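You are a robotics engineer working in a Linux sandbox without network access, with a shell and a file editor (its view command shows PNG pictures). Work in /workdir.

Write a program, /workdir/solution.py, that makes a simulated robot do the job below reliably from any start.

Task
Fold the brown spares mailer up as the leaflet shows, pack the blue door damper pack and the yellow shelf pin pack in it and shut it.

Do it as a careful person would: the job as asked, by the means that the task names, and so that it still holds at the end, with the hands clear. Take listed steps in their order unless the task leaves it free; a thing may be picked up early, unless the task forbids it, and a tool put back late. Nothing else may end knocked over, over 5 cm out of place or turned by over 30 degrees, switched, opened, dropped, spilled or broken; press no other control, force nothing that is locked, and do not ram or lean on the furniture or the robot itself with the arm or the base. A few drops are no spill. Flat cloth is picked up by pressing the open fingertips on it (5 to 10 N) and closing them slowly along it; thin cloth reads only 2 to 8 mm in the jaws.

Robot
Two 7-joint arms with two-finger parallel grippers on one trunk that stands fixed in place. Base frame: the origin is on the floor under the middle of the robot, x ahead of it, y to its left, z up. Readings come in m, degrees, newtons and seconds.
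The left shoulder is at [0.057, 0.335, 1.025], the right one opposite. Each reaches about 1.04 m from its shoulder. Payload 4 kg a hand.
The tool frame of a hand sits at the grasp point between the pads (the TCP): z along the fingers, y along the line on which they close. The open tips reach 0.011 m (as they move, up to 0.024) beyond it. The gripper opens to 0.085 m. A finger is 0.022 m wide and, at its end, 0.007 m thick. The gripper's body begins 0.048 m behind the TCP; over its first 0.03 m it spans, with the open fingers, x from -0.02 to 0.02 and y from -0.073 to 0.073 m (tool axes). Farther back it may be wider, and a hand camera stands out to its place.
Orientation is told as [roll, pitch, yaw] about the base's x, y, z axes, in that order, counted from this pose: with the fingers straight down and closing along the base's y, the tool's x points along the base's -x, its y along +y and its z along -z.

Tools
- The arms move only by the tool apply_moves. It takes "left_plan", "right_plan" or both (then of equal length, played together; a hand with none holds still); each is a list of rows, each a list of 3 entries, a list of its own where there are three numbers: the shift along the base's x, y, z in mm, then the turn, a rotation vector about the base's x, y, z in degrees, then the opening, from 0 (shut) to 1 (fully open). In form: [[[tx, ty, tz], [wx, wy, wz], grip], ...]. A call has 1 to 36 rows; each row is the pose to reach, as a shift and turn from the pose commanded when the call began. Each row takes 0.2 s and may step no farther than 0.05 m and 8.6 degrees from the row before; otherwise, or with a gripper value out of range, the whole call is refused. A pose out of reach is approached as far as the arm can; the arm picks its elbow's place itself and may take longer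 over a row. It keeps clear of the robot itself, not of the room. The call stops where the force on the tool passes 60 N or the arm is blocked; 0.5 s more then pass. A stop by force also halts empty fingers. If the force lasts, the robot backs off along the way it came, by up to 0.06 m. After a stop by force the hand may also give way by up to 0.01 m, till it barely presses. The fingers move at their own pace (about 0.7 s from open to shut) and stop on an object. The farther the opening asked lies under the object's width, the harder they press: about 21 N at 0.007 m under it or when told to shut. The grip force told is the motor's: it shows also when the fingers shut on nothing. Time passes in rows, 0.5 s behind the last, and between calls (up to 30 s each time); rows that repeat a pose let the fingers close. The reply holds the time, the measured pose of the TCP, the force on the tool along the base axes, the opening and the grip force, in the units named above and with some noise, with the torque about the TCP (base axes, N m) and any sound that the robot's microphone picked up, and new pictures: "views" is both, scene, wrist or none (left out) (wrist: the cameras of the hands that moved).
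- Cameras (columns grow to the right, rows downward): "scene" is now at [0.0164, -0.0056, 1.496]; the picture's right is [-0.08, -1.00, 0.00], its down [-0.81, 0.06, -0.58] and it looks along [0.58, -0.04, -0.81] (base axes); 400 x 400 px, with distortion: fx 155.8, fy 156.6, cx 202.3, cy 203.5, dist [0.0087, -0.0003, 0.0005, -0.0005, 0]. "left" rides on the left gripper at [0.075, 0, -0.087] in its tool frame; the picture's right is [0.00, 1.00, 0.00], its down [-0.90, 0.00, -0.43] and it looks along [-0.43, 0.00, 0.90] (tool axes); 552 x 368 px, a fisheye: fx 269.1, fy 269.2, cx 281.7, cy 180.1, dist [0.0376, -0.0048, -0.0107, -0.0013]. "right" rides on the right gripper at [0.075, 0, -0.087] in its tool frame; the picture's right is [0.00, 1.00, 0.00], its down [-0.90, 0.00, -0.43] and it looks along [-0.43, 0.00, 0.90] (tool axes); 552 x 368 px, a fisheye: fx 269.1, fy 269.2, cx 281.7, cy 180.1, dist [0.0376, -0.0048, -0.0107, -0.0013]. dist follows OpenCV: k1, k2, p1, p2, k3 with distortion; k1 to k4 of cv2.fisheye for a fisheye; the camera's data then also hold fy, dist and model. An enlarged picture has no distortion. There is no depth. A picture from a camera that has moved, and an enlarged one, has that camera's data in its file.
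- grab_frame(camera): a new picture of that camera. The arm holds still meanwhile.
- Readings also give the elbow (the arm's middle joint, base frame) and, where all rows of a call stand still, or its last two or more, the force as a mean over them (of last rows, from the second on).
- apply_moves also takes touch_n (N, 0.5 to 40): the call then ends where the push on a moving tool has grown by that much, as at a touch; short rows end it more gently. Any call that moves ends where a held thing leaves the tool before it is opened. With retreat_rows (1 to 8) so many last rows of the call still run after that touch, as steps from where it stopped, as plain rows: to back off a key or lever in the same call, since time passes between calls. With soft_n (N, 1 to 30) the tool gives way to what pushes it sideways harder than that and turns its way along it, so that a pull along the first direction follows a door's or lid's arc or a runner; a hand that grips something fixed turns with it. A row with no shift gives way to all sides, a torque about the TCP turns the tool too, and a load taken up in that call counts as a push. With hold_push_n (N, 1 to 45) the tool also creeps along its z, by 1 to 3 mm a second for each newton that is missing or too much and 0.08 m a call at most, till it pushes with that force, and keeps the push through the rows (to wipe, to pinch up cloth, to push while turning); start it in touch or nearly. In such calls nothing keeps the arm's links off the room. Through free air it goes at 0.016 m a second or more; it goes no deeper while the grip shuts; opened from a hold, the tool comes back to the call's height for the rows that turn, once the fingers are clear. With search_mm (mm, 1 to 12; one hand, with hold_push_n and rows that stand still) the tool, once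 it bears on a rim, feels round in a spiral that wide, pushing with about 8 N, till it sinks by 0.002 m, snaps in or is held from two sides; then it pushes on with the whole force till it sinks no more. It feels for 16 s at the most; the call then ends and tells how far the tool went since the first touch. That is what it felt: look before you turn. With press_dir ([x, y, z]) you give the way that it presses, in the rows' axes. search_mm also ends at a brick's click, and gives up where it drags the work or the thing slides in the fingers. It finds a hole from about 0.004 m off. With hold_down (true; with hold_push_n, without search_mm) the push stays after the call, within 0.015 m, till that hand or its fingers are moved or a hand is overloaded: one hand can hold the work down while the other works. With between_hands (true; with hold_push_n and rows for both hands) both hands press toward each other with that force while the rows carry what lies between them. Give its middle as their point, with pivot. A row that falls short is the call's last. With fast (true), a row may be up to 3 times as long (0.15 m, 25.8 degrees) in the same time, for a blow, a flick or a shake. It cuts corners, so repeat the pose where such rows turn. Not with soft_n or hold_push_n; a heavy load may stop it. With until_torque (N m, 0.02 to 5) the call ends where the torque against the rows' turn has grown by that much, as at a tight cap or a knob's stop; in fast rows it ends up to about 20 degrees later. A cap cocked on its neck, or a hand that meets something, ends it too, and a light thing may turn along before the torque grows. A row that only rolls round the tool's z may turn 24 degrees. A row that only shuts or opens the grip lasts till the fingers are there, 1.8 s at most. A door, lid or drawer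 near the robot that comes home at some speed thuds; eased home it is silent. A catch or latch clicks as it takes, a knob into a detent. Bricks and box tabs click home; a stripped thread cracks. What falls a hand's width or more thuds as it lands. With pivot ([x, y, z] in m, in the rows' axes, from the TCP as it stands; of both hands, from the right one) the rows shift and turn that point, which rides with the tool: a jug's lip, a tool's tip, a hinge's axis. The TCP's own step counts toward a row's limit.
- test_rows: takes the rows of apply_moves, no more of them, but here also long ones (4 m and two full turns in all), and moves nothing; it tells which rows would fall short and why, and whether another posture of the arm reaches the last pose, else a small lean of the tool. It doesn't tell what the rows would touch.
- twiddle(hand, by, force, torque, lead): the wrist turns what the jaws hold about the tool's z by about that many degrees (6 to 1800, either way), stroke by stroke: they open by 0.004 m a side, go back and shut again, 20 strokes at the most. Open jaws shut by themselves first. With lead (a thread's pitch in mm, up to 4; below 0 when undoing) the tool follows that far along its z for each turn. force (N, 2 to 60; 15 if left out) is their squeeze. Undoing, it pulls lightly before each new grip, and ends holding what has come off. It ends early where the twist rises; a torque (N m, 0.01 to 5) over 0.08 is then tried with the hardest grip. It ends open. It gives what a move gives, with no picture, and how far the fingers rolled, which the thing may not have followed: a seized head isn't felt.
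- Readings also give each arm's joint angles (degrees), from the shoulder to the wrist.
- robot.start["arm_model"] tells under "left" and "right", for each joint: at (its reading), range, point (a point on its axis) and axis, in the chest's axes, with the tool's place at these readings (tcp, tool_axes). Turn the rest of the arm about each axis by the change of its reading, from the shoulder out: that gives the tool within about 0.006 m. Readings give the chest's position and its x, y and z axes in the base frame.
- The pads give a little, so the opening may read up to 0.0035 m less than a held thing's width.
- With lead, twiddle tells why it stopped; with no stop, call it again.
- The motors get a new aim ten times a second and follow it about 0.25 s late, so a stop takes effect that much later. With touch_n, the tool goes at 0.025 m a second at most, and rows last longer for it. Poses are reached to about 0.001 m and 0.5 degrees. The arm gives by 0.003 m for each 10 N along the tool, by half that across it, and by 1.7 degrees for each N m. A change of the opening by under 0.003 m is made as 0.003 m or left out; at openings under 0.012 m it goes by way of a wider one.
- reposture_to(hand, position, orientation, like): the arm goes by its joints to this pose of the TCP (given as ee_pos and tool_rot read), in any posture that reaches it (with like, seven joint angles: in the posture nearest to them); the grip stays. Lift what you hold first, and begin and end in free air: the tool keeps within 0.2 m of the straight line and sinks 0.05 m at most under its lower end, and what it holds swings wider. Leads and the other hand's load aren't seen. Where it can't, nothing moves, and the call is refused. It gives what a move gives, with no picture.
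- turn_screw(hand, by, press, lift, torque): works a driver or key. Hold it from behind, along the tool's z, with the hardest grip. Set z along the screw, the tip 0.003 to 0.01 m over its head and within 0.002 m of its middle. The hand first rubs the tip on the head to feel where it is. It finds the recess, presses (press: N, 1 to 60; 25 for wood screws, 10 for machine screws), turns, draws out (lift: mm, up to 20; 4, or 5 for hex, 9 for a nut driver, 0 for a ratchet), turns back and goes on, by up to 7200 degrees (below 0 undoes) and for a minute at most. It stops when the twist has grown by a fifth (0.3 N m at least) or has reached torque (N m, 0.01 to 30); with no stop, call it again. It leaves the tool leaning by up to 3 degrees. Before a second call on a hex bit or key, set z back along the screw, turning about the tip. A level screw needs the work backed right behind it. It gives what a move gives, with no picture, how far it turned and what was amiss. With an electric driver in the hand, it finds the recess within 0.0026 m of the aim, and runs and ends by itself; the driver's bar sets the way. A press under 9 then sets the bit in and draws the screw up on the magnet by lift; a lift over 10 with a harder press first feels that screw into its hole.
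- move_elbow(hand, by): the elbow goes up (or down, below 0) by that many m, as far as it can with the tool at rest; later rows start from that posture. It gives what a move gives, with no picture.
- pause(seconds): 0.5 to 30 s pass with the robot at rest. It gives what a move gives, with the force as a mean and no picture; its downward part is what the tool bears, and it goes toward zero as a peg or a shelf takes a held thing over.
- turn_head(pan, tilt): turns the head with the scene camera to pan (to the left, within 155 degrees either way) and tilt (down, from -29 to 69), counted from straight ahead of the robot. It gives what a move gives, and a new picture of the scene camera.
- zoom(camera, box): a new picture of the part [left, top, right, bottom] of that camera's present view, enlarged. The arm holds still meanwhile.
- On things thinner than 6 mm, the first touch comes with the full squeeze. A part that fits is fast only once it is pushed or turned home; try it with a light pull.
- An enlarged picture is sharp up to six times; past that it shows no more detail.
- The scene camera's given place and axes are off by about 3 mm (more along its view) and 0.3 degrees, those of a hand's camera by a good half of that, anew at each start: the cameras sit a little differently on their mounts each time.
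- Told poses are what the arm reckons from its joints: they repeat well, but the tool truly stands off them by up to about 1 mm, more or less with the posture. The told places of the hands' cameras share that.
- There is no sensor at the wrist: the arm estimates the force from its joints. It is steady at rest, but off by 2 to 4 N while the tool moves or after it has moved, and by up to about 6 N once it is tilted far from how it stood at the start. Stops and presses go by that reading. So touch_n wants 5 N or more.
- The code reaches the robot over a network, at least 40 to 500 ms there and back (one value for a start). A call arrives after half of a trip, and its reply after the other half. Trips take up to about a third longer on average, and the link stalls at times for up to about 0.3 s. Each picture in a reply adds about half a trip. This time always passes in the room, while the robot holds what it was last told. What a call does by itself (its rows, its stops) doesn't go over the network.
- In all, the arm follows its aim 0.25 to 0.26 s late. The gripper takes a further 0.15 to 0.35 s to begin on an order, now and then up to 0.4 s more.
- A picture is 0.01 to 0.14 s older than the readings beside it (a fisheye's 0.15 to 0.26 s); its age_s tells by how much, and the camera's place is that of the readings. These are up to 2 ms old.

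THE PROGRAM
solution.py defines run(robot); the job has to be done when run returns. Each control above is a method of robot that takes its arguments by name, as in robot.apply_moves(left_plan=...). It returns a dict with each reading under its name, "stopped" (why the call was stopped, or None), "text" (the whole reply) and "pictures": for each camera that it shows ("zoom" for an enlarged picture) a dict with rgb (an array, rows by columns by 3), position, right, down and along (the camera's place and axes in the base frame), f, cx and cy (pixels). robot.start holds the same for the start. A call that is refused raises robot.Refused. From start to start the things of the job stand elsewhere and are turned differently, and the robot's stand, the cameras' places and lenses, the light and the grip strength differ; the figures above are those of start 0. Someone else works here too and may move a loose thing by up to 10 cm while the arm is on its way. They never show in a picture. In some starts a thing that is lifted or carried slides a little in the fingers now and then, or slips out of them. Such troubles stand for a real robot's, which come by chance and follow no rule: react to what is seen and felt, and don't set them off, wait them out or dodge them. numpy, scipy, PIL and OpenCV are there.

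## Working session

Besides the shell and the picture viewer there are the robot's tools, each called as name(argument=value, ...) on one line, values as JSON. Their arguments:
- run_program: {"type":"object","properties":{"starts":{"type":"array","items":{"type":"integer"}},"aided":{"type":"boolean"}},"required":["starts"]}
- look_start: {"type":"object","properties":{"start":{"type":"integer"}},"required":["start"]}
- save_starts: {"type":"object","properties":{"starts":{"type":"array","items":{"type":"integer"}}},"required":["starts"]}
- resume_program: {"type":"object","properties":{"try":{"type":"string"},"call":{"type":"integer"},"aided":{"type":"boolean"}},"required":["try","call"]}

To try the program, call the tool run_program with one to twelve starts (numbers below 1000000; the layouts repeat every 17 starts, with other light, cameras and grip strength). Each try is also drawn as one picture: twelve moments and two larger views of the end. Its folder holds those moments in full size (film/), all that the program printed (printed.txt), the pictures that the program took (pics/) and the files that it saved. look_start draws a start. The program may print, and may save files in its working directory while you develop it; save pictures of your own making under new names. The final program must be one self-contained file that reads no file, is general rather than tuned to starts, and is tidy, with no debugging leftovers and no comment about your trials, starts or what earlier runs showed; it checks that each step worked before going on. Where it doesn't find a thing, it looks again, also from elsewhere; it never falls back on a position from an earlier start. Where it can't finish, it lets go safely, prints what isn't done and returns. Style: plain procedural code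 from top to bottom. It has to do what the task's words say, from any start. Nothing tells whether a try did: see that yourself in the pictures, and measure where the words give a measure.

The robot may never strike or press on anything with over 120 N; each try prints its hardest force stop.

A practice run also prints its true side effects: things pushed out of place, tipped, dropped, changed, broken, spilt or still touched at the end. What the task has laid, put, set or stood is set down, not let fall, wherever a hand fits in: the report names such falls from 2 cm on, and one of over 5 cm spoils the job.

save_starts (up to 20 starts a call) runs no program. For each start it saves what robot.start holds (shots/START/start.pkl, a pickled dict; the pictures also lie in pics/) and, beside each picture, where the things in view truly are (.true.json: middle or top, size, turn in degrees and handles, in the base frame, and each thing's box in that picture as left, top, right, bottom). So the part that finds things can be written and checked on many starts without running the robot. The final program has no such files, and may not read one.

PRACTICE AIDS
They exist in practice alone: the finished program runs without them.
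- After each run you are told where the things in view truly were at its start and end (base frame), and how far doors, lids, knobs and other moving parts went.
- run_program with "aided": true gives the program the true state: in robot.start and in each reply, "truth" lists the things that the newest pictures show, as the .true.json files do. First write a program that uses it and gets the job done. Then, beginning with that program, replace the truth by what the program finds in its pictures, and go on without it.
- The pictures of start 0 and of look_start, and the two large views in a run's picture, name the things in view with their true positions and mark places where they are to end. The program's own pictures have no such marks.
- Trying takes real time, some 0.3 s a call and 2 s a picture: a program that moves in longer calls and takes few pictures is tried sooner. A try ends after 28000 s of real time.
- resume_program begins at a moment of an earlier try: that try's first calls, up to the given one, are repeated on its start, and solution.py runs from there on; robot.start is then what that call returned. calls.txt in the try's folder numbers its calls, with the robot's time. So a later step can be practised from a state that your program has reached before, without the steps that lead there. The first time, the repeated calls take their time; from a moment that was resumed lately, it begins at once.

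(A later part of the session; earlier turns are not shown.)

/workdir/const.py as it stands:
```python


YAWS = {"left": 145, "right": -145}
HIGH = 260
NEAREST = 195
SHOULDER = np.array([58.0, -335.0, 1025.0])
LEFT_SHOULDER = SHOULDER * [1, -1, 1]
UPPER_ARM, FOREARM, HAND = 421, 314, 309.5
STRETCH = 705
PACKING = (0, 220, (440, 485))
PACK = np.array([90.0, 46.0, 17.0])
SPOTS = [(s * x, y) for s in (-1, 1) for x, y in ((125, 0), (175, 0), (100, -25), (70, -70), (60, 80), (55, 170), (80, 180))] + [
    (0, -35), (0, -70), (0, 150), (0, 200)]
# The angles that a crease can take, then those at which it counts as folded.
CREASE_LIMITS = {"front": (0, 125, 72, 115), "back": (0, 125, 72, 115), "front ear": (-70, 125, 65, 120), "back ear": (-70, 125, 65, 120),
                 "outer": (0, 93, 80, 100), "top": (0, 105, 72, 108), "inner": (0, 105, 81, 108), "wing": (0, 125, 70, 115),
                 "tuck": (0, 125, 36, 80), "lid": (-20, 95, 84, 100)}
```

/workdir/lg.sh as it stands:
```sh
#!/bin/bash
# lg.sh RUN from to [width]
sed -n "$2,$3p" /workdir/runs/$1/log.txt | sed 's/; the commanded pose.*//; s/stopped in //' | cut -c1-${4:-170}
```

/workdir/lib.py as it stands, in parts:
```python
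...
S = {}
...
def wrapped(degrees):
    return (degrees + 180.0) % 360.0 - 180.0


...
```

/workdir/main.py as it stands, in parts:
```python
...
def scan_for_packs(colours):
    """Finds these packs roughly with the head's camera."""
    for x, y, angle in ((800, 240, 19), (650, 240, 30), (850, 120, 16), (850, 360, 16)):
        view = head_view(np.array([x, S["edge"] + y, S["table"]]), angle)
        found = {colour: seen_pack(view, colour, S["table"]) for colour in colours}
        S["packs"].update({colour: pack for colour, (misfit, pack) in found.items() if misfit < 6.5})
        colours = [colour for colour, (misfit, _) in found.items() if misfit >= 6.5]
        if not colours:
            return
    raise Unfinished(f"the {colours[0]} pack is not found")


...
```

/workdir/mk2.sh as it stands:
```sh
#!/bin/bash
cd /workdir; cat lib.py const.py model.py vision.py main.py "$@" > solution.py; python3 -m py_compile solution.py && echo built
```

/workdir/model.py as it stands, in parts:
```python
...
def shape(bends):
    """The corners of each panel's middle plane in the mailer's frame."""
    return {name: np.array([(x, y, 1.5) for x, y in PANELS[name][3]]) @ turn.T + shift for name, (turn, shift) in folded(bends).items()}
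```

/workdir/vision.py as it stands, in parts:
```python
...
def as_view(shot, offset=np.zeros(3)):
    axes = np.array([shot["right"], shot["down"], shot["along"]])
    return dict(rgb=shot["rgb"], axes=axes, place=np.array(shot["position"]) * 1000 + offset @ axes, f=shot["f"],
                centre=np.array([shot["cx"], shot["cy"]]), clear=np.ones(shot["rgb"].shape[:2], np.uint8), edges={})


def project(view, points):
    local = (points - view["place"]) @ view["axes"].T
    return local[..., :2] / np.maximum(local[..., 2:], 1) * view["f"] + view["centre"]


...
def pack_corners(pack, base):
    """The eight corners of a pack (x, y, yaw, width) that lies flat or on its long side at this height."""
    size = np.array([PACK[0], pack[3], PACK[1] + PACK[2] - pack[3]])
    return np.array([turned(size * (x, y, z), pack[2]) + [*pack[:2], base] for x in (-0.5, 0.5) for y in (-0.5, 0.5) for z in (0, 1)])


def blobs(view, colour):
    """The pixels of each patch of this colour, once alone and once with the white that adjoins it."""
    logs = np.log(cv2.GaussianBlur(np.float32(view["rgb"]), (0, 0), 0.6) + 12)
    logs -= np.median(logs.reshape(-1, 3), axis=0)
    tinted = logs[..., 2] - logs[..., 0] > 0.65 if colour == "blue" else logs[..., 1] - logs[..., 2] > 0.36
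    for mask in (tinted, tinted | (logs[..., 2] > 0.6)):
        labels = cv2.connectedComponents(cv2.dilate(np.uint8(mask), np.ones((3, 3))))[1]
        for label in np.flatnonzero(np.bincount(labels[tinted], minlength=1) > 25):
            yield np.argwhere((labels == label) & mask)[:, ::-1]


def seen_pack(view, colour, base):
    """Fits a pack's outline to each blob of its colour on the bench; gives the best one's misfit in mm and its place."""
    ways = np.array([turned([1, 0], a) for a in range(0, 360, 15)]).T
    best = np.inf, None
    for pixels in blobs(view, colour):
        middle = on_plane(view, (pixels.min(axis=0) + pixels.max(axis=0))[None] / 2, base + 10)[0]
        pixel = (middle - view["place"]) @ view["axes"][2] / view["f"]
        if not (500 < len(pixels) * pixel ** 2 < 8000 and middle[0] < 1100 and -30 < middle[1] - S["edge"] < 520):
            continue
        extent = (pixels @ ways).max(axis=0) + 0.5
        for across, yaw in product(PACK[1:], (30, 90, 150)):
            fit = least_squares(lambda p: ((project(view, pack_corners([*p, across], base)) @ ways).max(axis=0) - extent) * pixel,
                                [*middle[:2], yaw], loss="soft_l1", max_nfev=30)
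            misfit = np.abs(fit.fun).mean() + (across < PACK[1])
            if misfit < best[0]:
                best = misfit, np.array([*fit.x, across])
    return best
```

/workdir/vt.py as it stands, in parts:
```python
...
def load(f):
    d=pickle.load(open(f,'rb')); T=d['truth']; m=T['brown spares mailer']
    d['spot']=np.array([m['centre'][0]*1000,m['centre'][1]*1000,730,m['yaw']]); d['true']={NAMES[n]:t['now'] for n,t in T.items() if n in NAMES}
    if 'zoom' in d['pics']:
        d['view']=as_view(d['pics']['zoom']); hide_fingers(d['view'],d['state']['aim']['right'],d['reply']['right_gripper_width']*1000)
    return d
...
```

```bash
cd /workdir; cat runs/043_start52/looks.txt | cut -c1-170; ./lg.sh 043_start52 1 70 150 | grep -v "zoom\|turn_head" | tail -42; echo; grep "put_in\|set_right\|leave" runs/042_start44/log.txt | cut -c1-150
```

```text
2 650s #1 _run_module_as_main/look q0.75 [488  23 730   1] err [-0.1  0.7 -0.3  0.3] tuck=48/51
4 659s #2 _run_module_as_main/pack_up/look_f blue m0.6 [ 833 -116   18   46] [-0.3  0.7 -0.1]
4 659s #2 _run_module_as_main/pack_up/look_f yellow m1.6 [846  64 118  46] [-0.3  1.2  1.3]
4 659s STAGE blue (-18, -7, 82)
17 693s #3 pack_up/look q0.75 [488  23 730   1] err [-0.1  1.2 -0.3  0.3] 
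17 693s #3 pack_up/is_packed/<genexpr> blue m1.5 [470  19  91  46] [-0.9  2.9  0.4]
17 693s #3 pack_up/is_packed/<genexpr> blue m3.2 [471  17  91  46] [0.1 1.  0.4]
28 720s #4 pack_up/look q0.68 [478  23 730   1] err [-0.7  1.  -0.3  0.3] 
28 720s #4 pack_up/is_packed/<genexpr> blue m0.9 [435  30  92  46] [-0.9  1.3 -0.6]
28 720s #4 pack_up/is_packed/<genexpr> blue m2.7 [437  28  93  46] [ 1.3 -1.2  0.2]
33 734s #6 pack_up/look_for/scan_for_packs yellow m6.6 [838  65  76  46] [ -7.7   2.  -40.6]
37 738s #8 pack_up/look_for/scan_for_packs yellow m4.7 [847  63 125  46] [1.1 0.1 7.6]
42 747s #10 pack_up/look_for/scan_for_packs yellow m5.4 [847  63 126  46] [1.1 0.3 9.2]
47 756s #12 pack_up/look_for/scan_for_packs yellow m5.5 [848  63 126  46] [ 2.1 -0.2  9.1]
52 765s #14 pack_up/look_for/scan_for_packs yellow m5.5 [848  63 126  46] [ 2.2 -0.2  9.1]
55 770s real 240
1 650 look l[-56 140 200] F[-1 0 4] w0 r[ 1 -21 264] F[-1 1 -2] w0 BW=89 FW=91 LBE=90 LIW=85 LLW=90 LOW=90 LWT=94 lid=-3 RLW=88 RWT=93 TF=51 M=([488,2
3 659 pack_up/look_for r[235 -175 231] F[-2 1 0] w68 LFE=90 
5 664 pack_up/put_in/put_in r[331 -149 85] F[-1 1 0] w68  
6 666 pack_up/put_in/put_in r[341 -147 31] F[0 1 0] w68  
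7 668 pack_up/put_in/put_in r[342 -147 6] F[-1 1 0] w68  
8 670 pack_up/put_in/put_in r[340 -148 12] F[-1 2 -1] w45 b=([832,-116,739],18,0) 
9 676 pack_up/put_in/put_in r[241 -114 42] F[-1 1 -2] w45 RBE=90 RFE=90 RIW=86 ROW=90 b=([730,-87,774],-148,31) 
10 683 pack_up/put_in/put_in r[-18 -7 82] F[0 1 -2] w45 b=([470,17,815],92,1) 
11 685 pack_up/put_in/put_in r[-17 -7 82] F[0 2 -2] w53 b=([471,16,741],91,0) 
12 687 pack_up/put_in/put_in r[-17 -7 84] F[0 2 -1] w37  
13 688 pack_up/back_off l[-54 141 200] F[1 0 2] w13 r[-17 -7 82] F[-1 2 -2] w50  
14 690 pack_up/back_off l[-54 142 271] F[-1 0 1] w13 r[-18 -29 150] F[-1 0 -2] w50  
15 691 pack_up/back_off l[-54 141 260] F[-1 -1 3] w13 r[-17 -30 260] F[-1 1 -2] w50  
16 693 pack_up/look l[-55 141 200] F[-1 -2 2] w13 r[ 0 -21 264] F[-1 0 -1] w0  
18 701 pack_up/set_right r[-18 -11 66] F[-1 0 -2] w58  
19 704 pack_up/set_right r[-18 -4 10] F[-1 1 0] w58  
20 706 pack_up/set_right r[-18 -5 13] F[0 1 -1] w45 b=([470,17,742],91,0) 
21 709 pack_up/set_right r[-18 10 10] F[-2 -1 3] w45 b=([470,30,742],91,0) 
22 710 pack_up/set_right/leave_pack r[-18 11 9] F[-1 0 0] w54 b=([470,31,741],91,0) 
23 712 pack_up/set_right/leave_pack r[-18 -2 52] F[-1 1 -3] w54  
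24 713 pack_up/set_right/leave_pack r[27 -3 57] F[-1 0 -2] w0  
25 716 pack_up/set_right/leave_pack r[-6 10 12] F[-2 0 -2] w0 M=([479,22,731],1,0) b=([436,29,741],93,0) 
26 718 pack_up/set_right/leave_pack r[-1 -61 256] F[-1 1 -2] w46  
27 720 pack_up/look l[-55 141 200] F[-1 -1 2] w13 r[-1 -19 264] F[-1 0 -1] w0  
29 729 pack_up/look_for r[226 -36 233] F[-1 0 -2] w68  
31 733 pack_up/look_for/clear_view r[-89 -449 327] F[0 3 -3] w0  
32 734 pack_up/look_for/scan_for_packs/head_view l[-46 140 200] F[-2 -1 2] w13 r[-89 -449 320] F[0 3 -3] w0  
34 736 pack_up/look_for/scan_for_packs/head_view l[-46 140 200] F[-2 0 2] w13 r[-89 -449 320] F[0 3 -3] w0  
36 738 pack_up/look_for/scan_for_packs/head_view l[-46 140 200] F[-2 -1 2] w13 r[-89 -449 320] F[0 3 -3] w0  
38 742 pack_up/look_for r[226 -36 233] F[-2 2 -2] w68  
40 746 pack_up/look_for/clear_view r[-88 -449 329] F[0 2 -1] w0  
41 747 pack_up/look_for/scan_for_packs/head_view l[-46 140 200] F[-1 -1 1] w13 r[-88 -449 321] F[-1 2 -2] w0  
43 751 pack_up/look_for r[226 -35 233] F[-2 0 -1] w69  
45 755 pack_up/look_for/clear_view r[-89 -450 328] F[1 2 -2] w0  
46 756 pack_up/look_for/scan_for_packs/head_view l[-45 140 200] F[-1 -1 1] w13 r[-89 -451 321] F[1 2 -2] w0  
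48 760 pack_up/look_for r[226 -38 233] F[-2 0 -1] w69  
50 764 pack_up/look_for/clear_view r[-89 -449 327] F[0 2 -2] w0  
51 765 pack_up/look_for/scan_for_packs/head_view l[-45 140 200] F[0 -1 1] w13 r[-88 -448 320] F[0 2 -2] w0  
53 767 back_off l[-45 140 200] F[0 -1 1] w26 r[-88 -448 320] F[1 2 -2] w13  
54 768 back_off l[-45 140 272] F[1 -1 -1] w26 r[-88 -449 391] F[0 1 -4] w13  
55 770 back_off l[-45 140 260] F[-1 -1 2] w26 r[-89 -449 260] F[-2 2 0] w13  

13 683 pack_up/put_in/put_in r[287 -68 30] F[-2 1 0] w68  
14 684 pack_up/put_in/put_in r[287 -68 5] F[-2 1 3] w68  
15 687 pack_up/put_in/put_in r[286 -69 11] F[-2 0 1] w45 b=([768,-48,739],-137,0) 
16 692 pack_up/put_in/put_in r[-19 -7 82] F[0 0 -1] w45 b=([471,2,815],-89,0) 
17 696 pack_up/put_in/put_in r[-19 10 15] F[0 1 1] w45 b=([471,20,752],-89,13) STOP stopped in row 16 (right hand): the force on the tool changed by a
18 698 pack_up/put_in/put_in/leave_pack r[-19 10 15] F[1 0 0] w54 b=([471,17,741],-89,0) 
19 700 pack_up/put_in/put_in/leave_pack r[-18 -3 52] F[-2 1 -2] w54  
20 702 pack_up/put_in/put_in/leave_pack r[ 1 -61 261] F[0 0 1] w46  
23 711 pack_up/set_right r[-19 -11 65] F[0 -1 0] w58  
24 715 pack_up/set_right r[-19 -4 9] F[-1 1 1] w58  
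25 717 pack_up/set_right r[-18 -6 13] F[0 2 3] w45 M=([490,24,731],1,0) b=([472,17,742],-89,0) 
26 719 pack_up/set_right r[-19 10 10] F[0 0 3] w45 b=([471,32,742],-89,0) 
27 721 pack_up/set_right/leave_pack r[-18 10 10] F[0 1 2] w54 b=([472,31,741],-89,0) 
28 723 pack_up/set_right/leave_pack r[-19 -2 52] F[0 -1 0] w54  
29 725 pack_up/set_right/leave_pack r[27 -4 57] F[-1 -1 1] w0  
30 728 pack_up/set_right/leave_pack r[-6 10 12] F[-3 2 0] w0 M=([484,24,731],1,0) b=([438,31,741],-91,0) 
31 731 pack_up/set_right/leave_pack r[-1 -61 256] F[-1 -1 0] w46  
44 777 pack_up/put_in/put_in r[208 -104 31] F[0 0 0] w68  
45 779 pack_up/put_in/put_in r[208 -104 6] F[-1 1 1] w68  
46 782 pack_up/put_in/put_in r[207 -102 13] F[1 0 2] w46 y=([702,-87,739],-57,0) 
47 788 pack_up/put_in/put_in r[174 -93 42] F[-1 1 -2] w46 y=([649,-56,770],137,16) 
48 792 pack_up/put_in/put_in r[18 -7 82] F[-1 0 1] w46 M=([484,26,731],2,0) b=([438,32,741],-90,0) y=([502,32,813],91,0) 
49 796 pack_up/put_in/put_in r[18 10 11] F[-3 -2 7] w46 M=([486,40,731],5,0) b=([440,43,741],-86,0) y=([502,49,743],91,2) 
50 798 pack_up/put_in/put_in/leave_pack r[18 11 9] F[-1 -1 2] w55 b=([438,43,741],-87,0) y=([502,49,741],91,0) 
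51 800 pack_up/put_in/put_in/leave_pack r[18 -2 53] F[-1 1 0] w55  
52 802 pack_up/put_in/put_in/leave_pack r[-1 -60 262] F[-1 2 -1] w46  
```

```bash
cd /workdir && cat lk.py; ls runs/043_start52 runs/043_start52/pics
```

```text
import sys,pickle,glob,numpy as np,cv2
run,key,sz,cols=sys.argv[1],sys.argv[2],int(sys.argv[3]),int(sys.argv[4])
fs=sorted(glob.glob(f'/workdir/runs/{run}/look*.pkl'))
if len(sys.argv)>5: fs=[fs[int(i)-1] for i in sys.argv[5].split(',')]
ims=[]
for f in fs:
    d=pickle.load(open(f,'rb'))
    if key not in d['pics']: continue
    im=d['pics'][key]['rgb']; k=sz/im.shape[1]; im=cv2.resize(im,None,fx=k,fy=k,interpolation=cv2.INTER_AREA if k<1 else cv2.INTER_CUBIC).copy()
    cv2.putText(im,f[-6:-4],(3,14),0,.5,(255,255,0),1); ims.append(im)
print(d['pics'][key]['rgb'].shape if key in d['pics'] else '',{k:v for k,v in d['pics'].get(key,{}).items() if k!='rgb'})
while len(ims)%cols: ims.append(ims[0]*0)
cv2.imwrite('/workdir/pics/s.png',np.vstack([np.hstack(ims[i:i+cols]) for i in range(0,len(ims),cols)])[...,::-1])
runs/043_start52:
calls.txt
film
film.png
joints.txt
log.txt
look01.pkl
look02.pkl
look03.pkl
look04.pkl
look05.pkl
look06.pkl
look07.pkl
look08.pkl
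look09.pkl
look10.pkl
look11.pkl
look12.pkl
look13.pkl
look14.pkl
looks.txt
pics
printed.txt
solution.py

runs/043_start52/pics:
284_right.json
284_right.png
285_scene.json
285_scene.png
287_zoom.json
287_zoom.png
289_zoom.json
289_zoom.png
303_zoom.json
303_zoom.png
315_zoom.json
315_zoom.png
317_zoom.json
317_zoom.png
319_scene.json
319_scene.png
320_zoom.json
320_zoom.png
321_scene.json
321_scene.png
322_zoom.json
322_zoom.png
323_scene.json
323_scene.png
324_zoom.json
324_zoom.png
326_zoom.json
326_zoom.png
328_scene.json
328_scene.png
329_zoom.json
329_zoom.png
331_zoom.json
331_zoom.png
333_scene.json
333_scene.png
334_zoom.json
334_zoom.png
336_zoom.json
336_zoom.png
338_scene.json
338_scene.png
339_zoom.json
339_zoom.png
```

```bash
cd /workdir && python3 lk.py 043_start52 zoom 420 3 2,5,9 && cp pics/s.png pics/s1.png && python3 lk.py 043_start52 scene 420 3 6,7,8 && python3 -c "
import cv2,numpy as np
cv2.imwrite('pics/s.png',np.vstack([cv2.imread('pics/s1.png'),cv2.imread('pics/s.png')]))"
```

```text
(552, 552, 3) {'position': array([7.2290e-01, 4.0000e-04, 1.0952e+00]), 'right': array([ 0.448, -0.894, -0.   ]), 'down': array([-8.94e-01, -4.48e-01,  1.00e-04]), 'along': array([-2.e-04, -1.e-04, -1.e+00]), 'f': 410.3, 'cx': 275.0, 'cy': 366.3, 'age_s': 0.159}
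(400, 400, 3) {'position': array([ 0.0262, -0.0081,  1.5113]), 'right': array([-0.0983, -0.9952,  0.    ]), 'down': array([-0.6823,  0.0674, -0.728 ]), 'along': array([ 0.7244, -0.0716, -0.6856]), 'f': 693.8, 'cx': 206.8, 'cy': 198.0, 'age_s': 0.054}
```

View /workdir/pics/s.png

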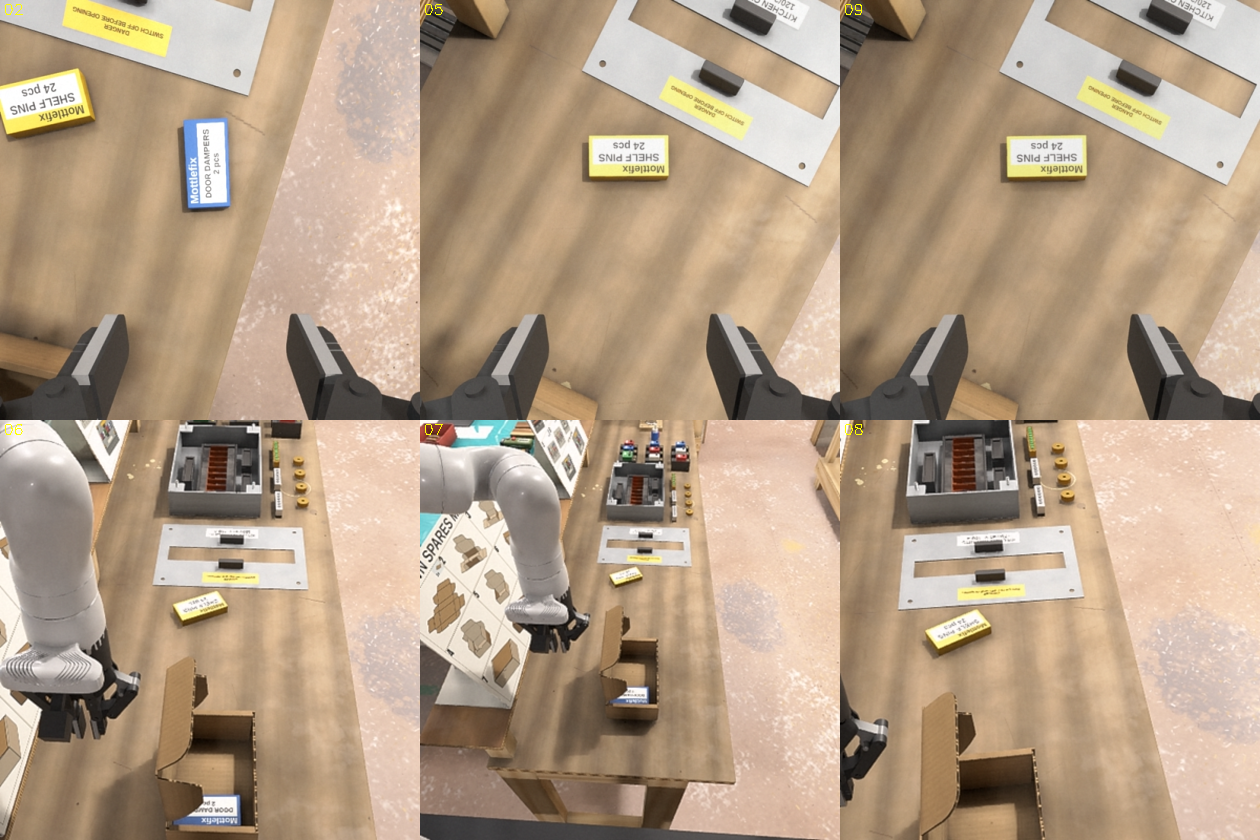

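```bash
cd /workdir && cat t5.py; cat > t6.py <<'E'
import pickle,sys,numpy as np,cv2
src=''.join(open(f).read() for f in ('lib.py','const.py','model.py','vision.py')); exec(src)
ims=[]
for i in (2,5,8):
    d=pickle.load(open(f'runs/043_start52/look{i:02d}.pkl','rb')); sh=list(d['pics'].values())[0]
    S.update(d['state']); v=as_view(sh,d['state']['offset'] if 'zoom' in d['pics'] else np.zeros(3))
    logs=np.log(cv2.GaussianBlur(np.float32(v['rgb']),(0,0),0.6)+12); med=np.median(logs.reshape(-1,3),axis=0); logs-=med
    u,w=project(v,np.array([846,63,747.])).astype(int); r=70 if i<8 else 45; u=max(u,r)
    c=lambda a: cv2.resize(a[w-r:w+r,u-r:u+r],(300,300),interpolation=cv2.INTER_NEAREST)
    g=lambda a,k: cv2.applyColorMap(np.uint8(np.clip(c(a)*k+100,0,255)),cv2.COLORMAP_JET)
    ims.append(np.hstack([c(v['rgb'])[...,::-1],g(logs[...,1]-logs[...,2],250),g(logs[...,2],150),g(logs[...,1]-logs[...,0],500)]))
    print(np.exp(med)-12, seen_pack(v,'yellow',730))
    if i==5:
        for dy in range(-34,36,4): print(dy, v['rgb'][w+dy,u+20], np.round(logs[w+dy,u+20],2), round(logs[w+dy,u+20,1]-logs[w+dy,u+20,2],2))
cv2.imwrite('pics/s.png',np.vstack(ims))
E
python3 t6.py
```

```text
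import json,glob,time,sys
exec(''.join(open('/workdir/'+f).read() for f in ('lib.py','const.py','model.py','vision.py',sys.argv[1])))
np.set_printoptions(precision=0,suppress=True); rng=np.random.default_rng(0)
def move(*a,**k): S.setdefault('mv',[]).append(k); return True
card=np.max(list(AREAS.values()),axis=0); dist=cv2.distanceTransform(1-card,cv2.DIST_L2,5)-cv2.distanceTransform(card,cv2.DIST_L2,5)
def gap(b):
    g=99
    for p in S['packs'].values():
        c=pack_corners(p,0)[::2,:2]; pts=np.vstack([np.linspace(c[i],c[j],6) for i,j in ((0,1),(1,3),(3,2),(2,0))])
        for q in pts:
            u,v=turned(q-b[:2],-b[2])+300
            if 0<=u<600 and 0<=v<600: g=min(g,dist[int(v),int(u)])
    return g
for s in range(17):
    T={}
    for f in glob.glob(f'/workdir/shots/{s}/pics/*.true.json'): T.update({t['name']:t for t in json.load(open(f))['things']})
    m=T['brown spares mailer']
    S.update(table=730,edge=T['mailer leaflet']['centre'][1]*1000-532,bends={},aim={'left':pose((0,0,0),180,0)},box=np.array([m['centre'][0]*1000,m['centre'][1]*1000,m['yaw']]))
    S['packs']={c:np.array([*np.array(t['centre'][:2])*1000,t['yaw'],46.]) for c in ('blue','yellow') for n,t in T.items() if n.startswith(c)}
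    S['ahead']=np.clip(min(pack_corners(p,0)[:,0].min() for p in S['packs'].values())-235,425,545)
    goal=np.array([np.interp(S['ahead'],(445,545),(475,535)),S['edge']+64,0]); out=f"{s} e{S['edge']:.0f} a{S['ahead']:.0f} {S['box']-[0,S['edge'],0]} g{gap(S['box']):.0f}:"; xs=[]
    for k in range(14):
        if np.all(np.abs([*(S["box"] - goal)[:2], wrapped(S["box"][2])]) < [22, 12, 6]): break
        b=S['box'].copy(); slide(goal); ch=(S['box']-b)/.7*rng.uniform(.55,.85,3); S['box']=b+ch; xs.append(S['box'][0])
        out+=f" {min(gap(b+ch*t) for t in np.linspace(0,1,6)):.0f}"
    print(out,f'n={k} xmin {min(xs,default=0):.0f}')
[192.45575 166.43733 131.47252] (np.float64(1.6639572277611698), array([845.67837825,  64.07685723, 118.36073365,  46.        ]))
[181.78491 154.75612 122.59862] (inf, None)
-34 [158 137 109] [-0.13 -0.12 -0.11] -0.01
-30 [152 130 105] [-0.16 -0.15 -0.13] -0.02
-26 [175 162 102] [-0.    0.08 -0.11] 0.19
-22 [248 245 183] [0.29 0.43 0.38] 0.05
-18 [247 247 246] [0.29 0.44 0.65] -0.21
-14 [188 189 185] [0.04 0.19 0.39] -0.2
-10 [241 240 239] [0.24 0.38 0.59] -0.21
-6 [249 250 249] [0.28 0.43 0.64] -0.21
-2 [244 244 242] [0.25 0.4  0.6 ] -0.21
2 [146 145 143] [-0.12  0.03  0.23] -0.2
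6 [145 142 142] [-0.13  0.01  0.22] -0.21
10 [249 249 241] [0.29 0.44 0.62] -0.18
14 [211 203 129] [0.14 0.25 0.06] 0.2
18 [225 220 152] [0.15 0.27 0.13] 0.15
22 [210 200 132] [ 0.08  0.18 -0.02] 0.2
26 [247 242 139] [0.29 0.41 0.11] 0.3
30 [116  82  32] [-0.42 -0.58 -1.15] 0.57
34 [74 55 34] [-0.75 -0.85 -1.  ] 0.15
[198.75424 168.46564 136.07358] (np.float64(4.715291776199368), array([846.80564404,  63.11229137, 124.61108356,  46.        ]))
```

View /workdir/pics/s.png

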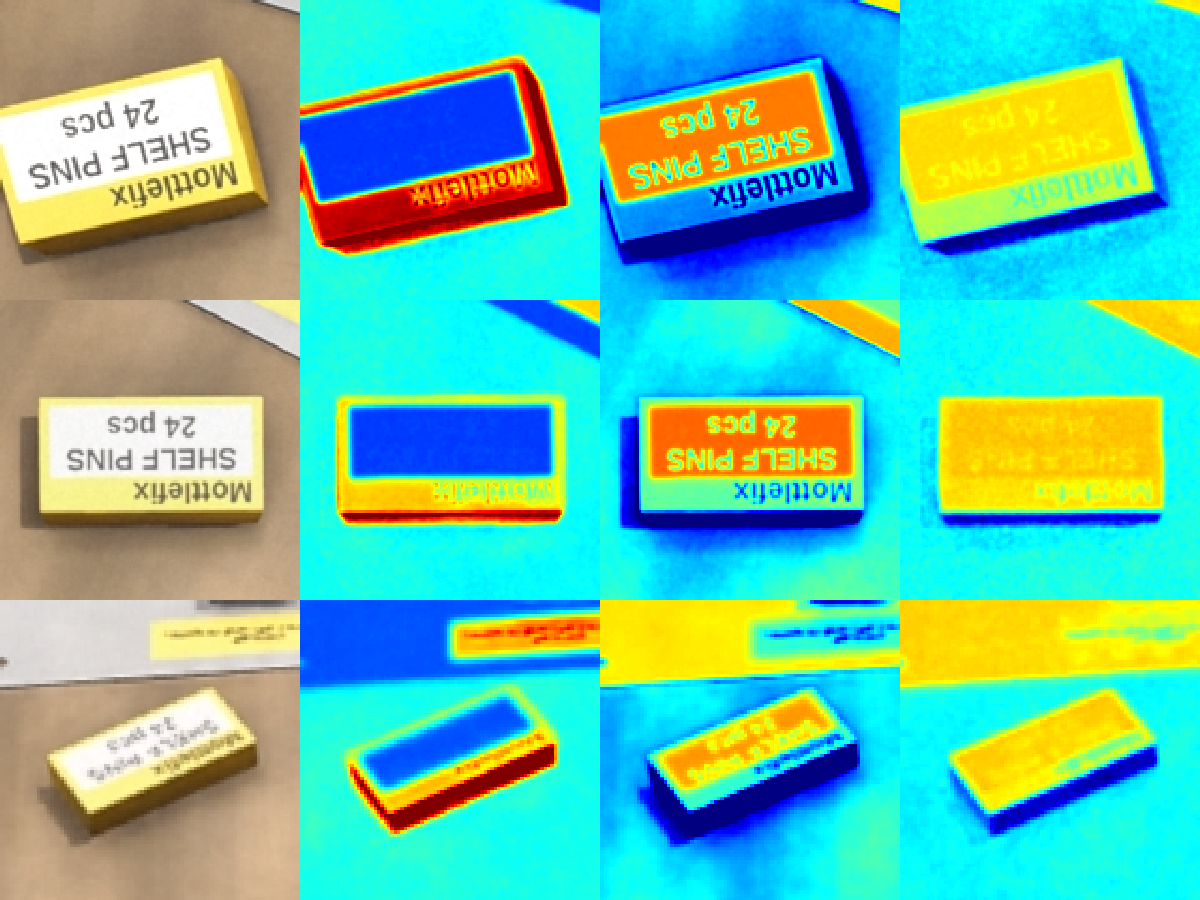

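```bash
cd /workdir && nproc && cat > t7.py <<'E'
# offline pack detection on all saved looks: t7.py vision_file gain
import pickle,sys,glob,numpy as np,cv2,os
os.environ['OMP_NUM_THREADS']='1'; cv2.setNumThreads(1)
from multiprocessing import Pool
exec(''.join(open(f).read() for f in ('lib.py','const.py','model.py',sys.argv[1])))
gain=float(sys.argv[2])
def one(f):
    d=pickle.load(open(f,'rb')); tag=d['tag']; st=d.get('state',{})
    if not d['pics'] or 'edge' not in st: return []
    key='zoom' if 'zoom' in d['pics'] else 'scene'; sh=d['pics'][key]
    if 'scan_for' in tag: kind_='head'
    elif 'look_for' in tag and key=='zoom': kind_='hand'
    elif 'pack_up/look' in tag and key=='zoom': kind_='in'
    else: return []
    S.update(st); sh=dict(sh)
    if gain!=1:
        lin=np.arctanh(np.clip(sh['rgb']/255.,0,.995)**2.2*0.99)*gain; sh['rgb']=np.uint8(np.clip(np.tanh(lin)/0.99,0,1)**(1/2.2)*255)
    v=as_view(sh,st.get('offset',np.zeros(3)) if key=='zoom' else np.zeros(3)); out=[]
    for c in ('blue','yellow'):
        t=[x for n,x in d['truth'].items() if n.startswith(c)]
        if not t or t[0]['tilt']>5: continue
        t=t[0]; p=np.array(t['centre'])*1000; px=project(v,pack_corners([*p[:2],t['yaw'],46],730)); vis=(px>0).all() and (px<v['rgb'].shape[0]).all()
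        inside=np.linalg.norm(p[:2]-st['box'][:2])<80
        if kind_=='in' and not inside: vis=False
        m,q=seen_pack(v,c,733 if kind_=='in' else 730)
        e=np.inf if q is None else np.linalg.norm(q[:2]-p[:2]); ey=0 if q is None else abs(wrapped(2*(q[2]-t['yaw'])))/2
        out.append((kind_,c,vis and (kind_=='in' or not inside),m,e,ey,f[5:]))
    return out
fs=[f for f in sorted(glob.glob('runs/0[34]*/look*.pkl')) if f[5:8]>='033']
with Pool(os.cpu_count()) as P: R=[r for rs in P.map(one,fs,8) for r in rs]
for k,lim in (('head',6.5),('hand',2.6),('in',4)):
    for c in ('blue','yellow'):
        a=[r for r in R if r[:3]==(k,c,True)]; m=np.array([r[3] for r in a]); e=np.array([r[4] for r in a]); ey=np.array([r[5] for r in a]); ok=m<lim
        print(k,c,len(a),'missed',(~ok).sum(),'misfit p50/p90/max %.1f %.1f %.1f'%tuple(np.percentile(m[ok],[50,90,100])),'err %.1f %.1f %.1f'%tuple(np.percentile(e[ok],[50,90,100])),'yaw %.1f %.1f %.1f'%tuple(np.percentile(ey[ok],[50,90,100])))
        bad=[r for r in a if r[3]>=lim]+[r for r in R if r[:2]==(k,c) and r[3]<lim and r[4]>30]
        if bad: print('    ',' '.join(f"{r[6][:-4].replace('_start','s').replace('/look','#')}(m{r[3]:.1f},e{r[4]:.0f})" for r in bad[:7]))
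E
cp vision.py vision_041.py
python3 - <<'E'
s=open('/workdir/vision.py').read()
i=s.index('def blobs('); j=s.index('def seen_pack(')
s=s[:i]+'''def blobs(view, colour):
    """The pixels of each patch of this colour, strong or pale, once alone and once with the label that adjoins it."""
    logs = np.log(cv2.GaussianBlur(np.float32(view["rgb"]), (0, 0), 0.6) + 12)
    red, green, blue = np.moveaxis(logs - np.median(logs.reshape(-1, 3), axis=0), 2, 0)
    tint = (blue - red) / 0.65 if colour == "blue" else (green - blue) / 0.36
    for tinted, label in product((tint > 1, tint > 0.6), (False, (blue > 0.6) | (green - red > 0.1) & (blue > -0.3))):
        patches = cv2.connectedComponents(cv2.dilate(np.uint8(tinted | label), np.ones((3, 3))))[1]
        for patch in np.flatnonzero(np.bincount(patches[tinted], minlength=1) > 25):
            yield np.argwhere((patches == patch) & (tinted | label))[:, ::-1]


'''+s[j:]
open('/workdir/vision.py','w').write(s)
E
time python3 t7.py vision_041.py 1; time python3 t7.py vision.py 1
```

```text
2
head blue 31 missed 0 misfit p50/p90/max 1.9 2.6 2.8 err 6.5 13.0 16.3 yaw 1.8 3.2 6.8
head yellow 39 missed 2 misfit p50/p90/max 1.9 3.7 5.5 err 4.6 9.9 17.0 yaw 1.1 6.9 9.2
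     043s52#06(m6.6,e8) 043s52#07(m8.1,e3)
hand blue 48 missed 0 misfit p50/p90/max 0.7 1.2 1.5 err 1.0 2.1 4.1 yaw 0.2 0.5 1.1
hand yellow 86 missed 4 misfit p50/p90/max 0.6 0.9 1.3 err 1.1 2.1 3.9 yaw 0.4 0.8 1.4
     043s52#05(minf,einf) 043s52#09(minf,einf) 043s52#11(minf,einf) 043s52#13(minf,einf)
in blue 100 missed 0 misfit p50/p90/max 1.0 1.5 2.9 err 1.6 2.8 5.0 yaw 0.5 0.9 1.2
in yellow 23 missed 0 misfit p50/p90/max 0.5 0.8 1.2 err 1.2 2.0 4.7 yaw 1.4 2.0 2.3
head blue 31 missed 0 misfit p50/p90/max 0.7 1.0 1.1 err 6.7 12.6 16.5 yaw 0.5 1.0 1.2
head yellow 39 missed 0 misfit p50/p90/max 0.8 1.2 1.9 err 5.4 9.7 17.7 yaw 1.0 2.3 3.1
hand blue 48 missed 0 misfit p50/p90/max 0.3 0.4 0.7 err 0.9 2.2 4.4 yaw 0.2 0.7 0.8
     039s37#28(m0.9,e402)
hand yellow 86 missed 0 misfit p50/p90/max 0.4 0.5 0.9 err 1.1 2.2 3.9 yaw 0.4 0.8 1.4
in blue 100 missed 0 misfit p50/p90/max 0.5 0.8 2.3 err 1.3 2.6 4.0 yaw 0.3 0.7 1.2
in yellow 23 missed 0 misfit p50/p90/max 0.5 0.8 1.2 err 1.2 2.0 4.7 yaw 1.4 2.0 2.3
     039s37#27(m1.7,e405) 041s43#34(m1.3,e415)
real	0m45.075s
user	1m23.515s
sys	0m2.641s

real	1m25.625s
user	2m44.184s
sys	0m3.194s
```

```bash
cd /workdir && python3 - <<'E'
s=open('/workdir/vision.py').read()
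i=s.index('def blobs('); j=s.index('def seen_pack(')
s=s[:i]+'''def blobs(view, colour):
    """The pixels of each patch of this colour, once alone and once with the label that adjoins it; bright light pales the yellow."""
    logs = np.log(cv2.GaussianBlur(np.float32(view["rgb"]), (0, 0), 0.6) + 12)
    red, green, blue = np.moveaxis(logs - np.median(logs.reshape(-1, 3), axis=0), 2, 0)
    tints = {"blue": [blue - red > 0.65], "yellow": [green - blue > 0.36, green - blue > 0.2]}
    own, (other,) = tints.pop(colour), tints.values()
    for tinted, label in product(own, (False, (blue > 0.6) | (green - red > 0.1) & (blue > -0.3))):
        mask = tinted | label
        count, patches = cv2.connectedComponents(cv2.dilate(np.uint8(mask), np.ones((3, 3))))
        votes = np.bincount(patches[tinted], minlength=count) - 3 * np.bincount(patches[mask & other[-1]], minlength=count)
        for patch in np.flatnonzero(votes > 25):
            yield np.argwhere((patches == patch) & mask)[:, ::-1]


'''+s[j:]
open('/workdir/vision.py','w').write(s)
E
for g in 1 1.6 0.5; do echo gain $g; python3 t7.py vision.py $g; done
```

```text
gain 1
head blue 31 missed 0 misfit p50/p90/max 1.0 1.4 1.7 err 6.8 14.1 17.8 yaw 0.7 2.1 2.6
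head yellow 39 missed 0 misfit p50/p90/max 0.7 1.1 1.8 err 5.2 9.6 17.3 yaw 0.9 1.4 4.0
hand blue 48 missed 0 misfit p50/p90/max 0.4 0.6 1.0 err 0.9 2.2 4.4 yaw 0.2 0.6 0.8
hand yellow 86 missed 0 misfit p50/p90/max 0.4 0.5 0.8 err 1.1 2.2 4.0 yaw 0.5 0.8 1.4
in blue 100 missed 0 misfit p50/p90/max 0.8 1.2 2.6 err 1.6 2.9 4.6 yaw 0.3 0.6 1.1
in yellow 23 missed 0 misfit p50/p90/max 0.5 0.8 1.2 err 1.2 2.0 4.7 yaw 1.4 2.0 2.3
gain 1.6
head blue 31 missed 0 misfit p50/p90/max 1.0 1.5 2.0 err 6.9 14.1 17.8 yaw 0.7 2.1 2.5
head yellow 39 missed 0 misfit p50/p90/max 0.8 1.0 1.7 err 5.3 9.9 17.2 yaw 0.9 1.9 3.5
hand blue 48 missed 0 misfit p50/p90/max 0.4 0.6 1.1 err 0.9 2.2 4.4 yaw 0.2 0.6 0.9
hand yellow 86 missed 0 misfit p50/p90/max 0.4 0.6 0.8 err 1.1 2.2 4.0 yaw 0.5 0.9 1.5
in blue 100 missed 0 misfit p50/p90/max 0.8 1.2 2.6 err 1.6 2.7 4.5 yaw 0.3 0.6 1.1
in yellow 23 missed 2 misfit p50/p90/max 0.6 2.5 3.0 err 1.3 2.1 4.3 yaw 1.6 3.8 4.5
     039s43#31(m6.4,e6) 039s47#31(m4.5,e3)
gain 0.5
head blue 31 missed 0 misfit p50/p90/max 1.0 1.4 1.7 err 6.8 14.1 17.8 yaw 0.6 2.1 2.6
head yellow 39 missed 0 misfit p50/p90/max 0.7 1.1 2.1 err 5.6 9.6 18.0 yaw 1.0 1.6 4.4
hand blue 48 missed 0 misfit p50/p90/max 0.4 0.6 1.1 err 0.9 2.2 4.4 yaw 0.2 0.7 1.1
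hand yellow 86 missed 0 misfit p50/p90/max 0.4 0.5 0.7 err 1.1 2.2 4.0 yaw 0.4 0.9 1.4
in blue 100 missed 0 misfit p50/p90/max 0.9 1.3 2.9 err 1.7 2.9 4.6 yaw 0.3 0.6 1.1
in yellow 23 missed 0 misfit p50/p90/max 0.5 0.6 1.4 err 1.2 2.0 5.0 yaw 1.3 1.8 2.1
```

```bash
cd /workdir && sed -i 's/"yellow": \[green - blue > 0.36, green - blue > 0.2\]}/"yellow": [green - blue > least for least in (0.36, 0.28, 0.2)]}/' vision.py && grep -n "tints = " vision.py && for g in 1.6 1; do echo gain $g; python3 t7.py vision.py $g; done
```

```text
222:    tints = {"blue": [blue - red > 0.65], "yellow": [green - blue > least for least in (0.36, 0.28, 0.2)]}
gain 1.6
head blue 31 missed 0 misfit p50/p90/max 1.0 1.5 2.0 err 6.9 14.1 17.8 yaw 0.7 2.1 2.5
head yellow 39 missed 0 misfit p50/p90/max 0.8 1.0 1.7 err 5.3 9.9 17.5 yaw 0.9 1.9 3.5
hand blue 48 missed 0 misfit p50/p90/max 0.4 0.6 1.1 err 0.9 2.2 4.4 yaw 0.2 0.6 0.9
hand yellow 86 missed 0 misfit p50/p90/max 0.4 0.6 0.8 err 1.1 2.1 3.8 yaw 0.5 0.9 1.5
in blue 100 missed 0 misfit p50/p90/max 0.8 1.2 2.6 err 1.6 2.7 4.5 yaw 0.3 0.6 1.1
in yellow 23 missed 2 misfit p50/p90/max 0.6 2.5 3.0 err 1.3 2.1 4.3 yaw 1.6 3.8 4.5
     039s43#31(m6.4,e6) 039s47#31(m4.5,e3)
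gain 1
head blue 31 missed 0 misfit p50/p90/max 1.0 1.4 1.7 err 6.8 14.1 17.8 yaw 0.7 2.1 2.6
head yellow 39 missed 0 misfit p50/p90/max 0.7 1.1 1.8 err 5.2 9.6 17.3 yaw 0.9 1.4 4.0
hand blue 48 missed 0 misfit p50/p90/max 0.4 0.6 1.0 err 0.9 2.2 4.4 yaw 0.2 0.6 0.8
hand yellow 86 missed 0 misfit p50/p90/max 0.4 0.5 0.8 err 1.1 2.2 4.0 yaw 0.5 0.8 1.4
in blue 100 missed 0 misfit p50/p90/max 0.8 1.2 2.6 err 1.6 2.9 4.6 yaw 0.3 0.6 1.1
in yellow 23 missed 0 misfit p50/p90/max 0.5 0.8 1.2 err 1.2 1.8 4.7 yaw 1.4 2.0 2.3
```

```bash
cd /workdir && cat > t6.py <<'E'
import pickle,sys,numpy as np,cv2
exec(''.join(open(f).read() for f in ('lib.py','const.py','model.py','vision.py')))
ims=[]
for f,gain in (('039_start43/look31',1),('039_start43/look31',1.6),('039_start47/look31',1.6)):
    d=pickle.load(open(f'runs/{f}.pkl','rb')); sh=dict(d['pics']['zoom']); S.update(d['state'])
    if gain!=1:
        lin=np.arctanh(np.clip(sh['rgb']/255.,0,.995)**2.2*0.99)*gain; sh['rgb']=np.uint8(np.clip(np.tanh(lin)/0.99,0,1)**(1/2.2)*255)
    v=as_view(sh,d['state']['offset'])
    logs=np.log(cv2.GaussianBlur(np.float32(v['rgb']),(0,0),0.6)+12); med=np.median(logs.reshape(-1,3),axis=0); logs-=med
    u,w=project(v,np.array([*S['box'][:2],747.])).astype(int); r=110
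    c=lambda a: cv2.resize(a[max(w-r,0):w+r,max(u-r,0):u+r],(300,300),interpolation=cv2.INTER_NEAREST)
    g=lambda a,k: cv2.applyColorMap(np.uint8(np.clip(c(a)*k+100,0,255)),cv2.COLORMAP_JET)
    ims.append(np.hstack([c(v['rgb'])[...,::-1],g(logs[...,1]-logs[...,2],250),g(logs[...,2],150),g(logs[...,1]-logs[...,0],500)]))
    print(np.exp(med)-12, seen_pack(v,'yellow',733))
cv2.imwrite('pics/s.png',np.vstack(ims))
E
python3 t6.py
```

```text
[128.51865 111.60983  96.45962] (np.float64(0.7565141740340501), array([496.74558023,  89.32557584,  93.04404835,  46.        ]))
[156.6046   136.70457  118.462036] (np.float64(6.371395725565726), array([501.18032877,  88.70610025,  94.99564424,  46.        ]))
[135.5604   109.642395  88.729256] (np.float64(4.537974827001726), array([503.59068566, -24.57943654,  95.16584944,  46.        ]))
```

View /workdir/pics/s.png

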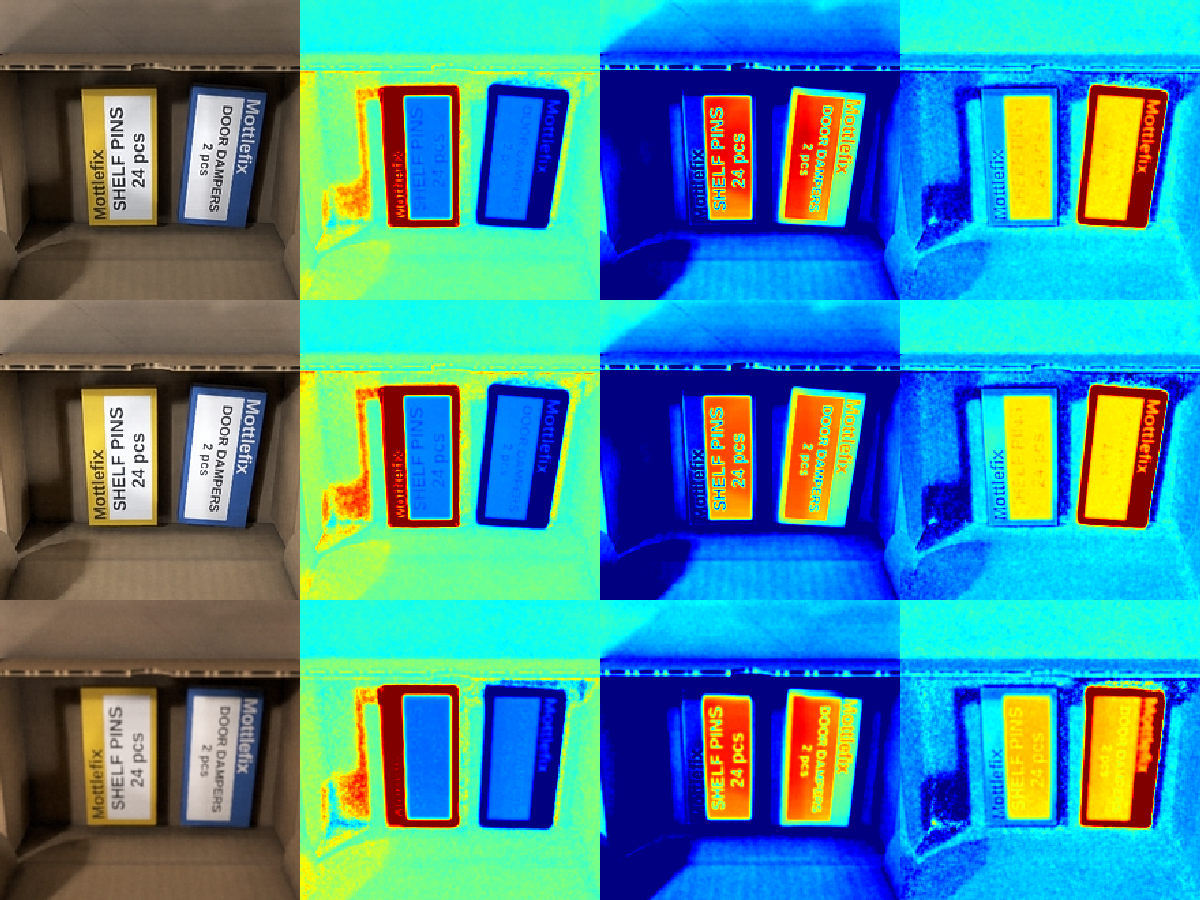

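```bash
cd /workdir && sed -i 's/for least in (0.36, 0.28, 0.2)\]/for least in (0.56, 0.36, 0.2)]/; s/; bright light pales the yellow\./; light and shade call for several yellows./' vision.py && for g in 1.6 2.2 1; do echo gain $g; python3 t7.py vision.py $g; done; sed -i 's/if misfit < 6.5})/if misfit < 5})/; s/if misfit >= 6.5\]/if misfit >= 5]/' main.py; grep -n "misfit" main.py; ./mk2.sh dev2.py dev3.py dev6.py
```

```text
gain 1.6
head blue 31 missed 0 misfit p50/p90/max 1.0 1.5 2.0 err 6.9 14.1 17.8 yaw 0.7 2.1 2.5
head yellow 39 missed 0 misfit p50/p90/max 0.8 1.0 1.7 err 5.3 9.9 17.2 yaw 0.9 1.9 3.5
hand blue 48 missed 0 misfit p50/p90/max 0.4 0.6 1.1 err 0.9 2.2 4.4 yaw 0.2 0.6 0.9
hand yellow 86 missed 0 misfit p50/p90/max 0.4 0.6 0.8 err 1.1 2.2 4.0 yaw 0.5 0.9 1.5
in blue 100 missed 0 misfit p50/p90/max 0.8 1.2 2.6 err 1.6 2.7 4.5 yaw 0.3 0.6 1.1
in yellow 23 missed 0 misfit p50/p90/max 0.6 0.8 1.3 err 1.1 1.9 4.3 yaw 1.6 2.1 2.4
gain 2.2
head blue 31 missed 0 misfit p50/p90/max 1.1 1.7 2.1 err 6.9 14.2 17.4 yaw 0.7 2.0 5.0
head yellow 39 missed 0 misfit p50/p90/max 0.8 3.3 4.2 err 5.3 10.0 17.0 yaw 1.0 2.4 3.8
hand blue 48 missed 0 misfit p50/p90/max 0.3 0.7 1.0 err 0.9 2.3 4.3 yaw 0.2 0.7 0.9
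hand yellow 86 missed 5 misfit p50/p90/max 0.4 0.5 1.2 err 1.1 2.2 4.0 yaw 0.5 0.8 1.5
     038s24#23(m6.2,e224) 038s24#25(m5.1,e22) 038s24#29(m4.9,e21) 043s52#11(m5.0,e24) 043s52#13(m5.4,e20)
in blue 100 missed 0 misfit p50/p90/max 0.8 1.2 2.6 err 1.6 2.7 4.5 yaw 0.3 0.6 1.6
in yellow 23 missed 0 misfit p50/p90/max 0.6 0.8 1.7 err 1.2 2.0 4.9 yaw 1.5 2.2 2.5
     041s52#26(m1.6,e294)
gain 1
head blue 31 missed 0 misfit p50/p90/max 1.0 1.4 1.7 err 6.8 14.1 17.8 yaw 0.7 2.1 2.6
head yellow 39 missed 0 misfit p50/p90/max 0.7 1.1 1.8 err 5.2 9.6 17.3 yaw 0.9 1.4 4.0
hand blue 48 missed 0 misfit p50/p90/max 0.4 0.6 1.0 err 0.9 2.2 4.4 yaw 0.2 0.6 0.8
hand yellow 86 missed 0 misfit p50/p90/max 0.4 0.5 0.8 err 1.1 2.2 4.0 yaw 0.5 0.8 1.4
in blue 100 missed 0 misfit p50/p90/max 0.8 1.2 2.6 err 1.6 2.9 4.6 yaw 0.3 0.6 1.1
in yellow 23 missed 0 misfit p50/p90/max 0.5 0.7 1.2 err 1.2 2.0 4.7 yaw 1.4 2.0 2.3
118:        S["packs"].update({colour: pack for colour, (misfit, pack) in found.items() if misfit < 5})
119:        colours = [colour for colour, (misfit, _) in found.items() if misfit >= 5]
513:        S["packs"].update({name: pack for name, (misfit, pack) in found.items() if misfit < 2.6})
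638:    misfit, pack = min((seen_pack(S["view"], colour, S["table"] + z) for z in (3, 3 + PACK[2])), key=lambda found: found[0])
639:    if misfit < 4:
641:    return misfit < 4 and np.all(np.abs(packed_place(colour)[:2]) < [75, 35])
built
```

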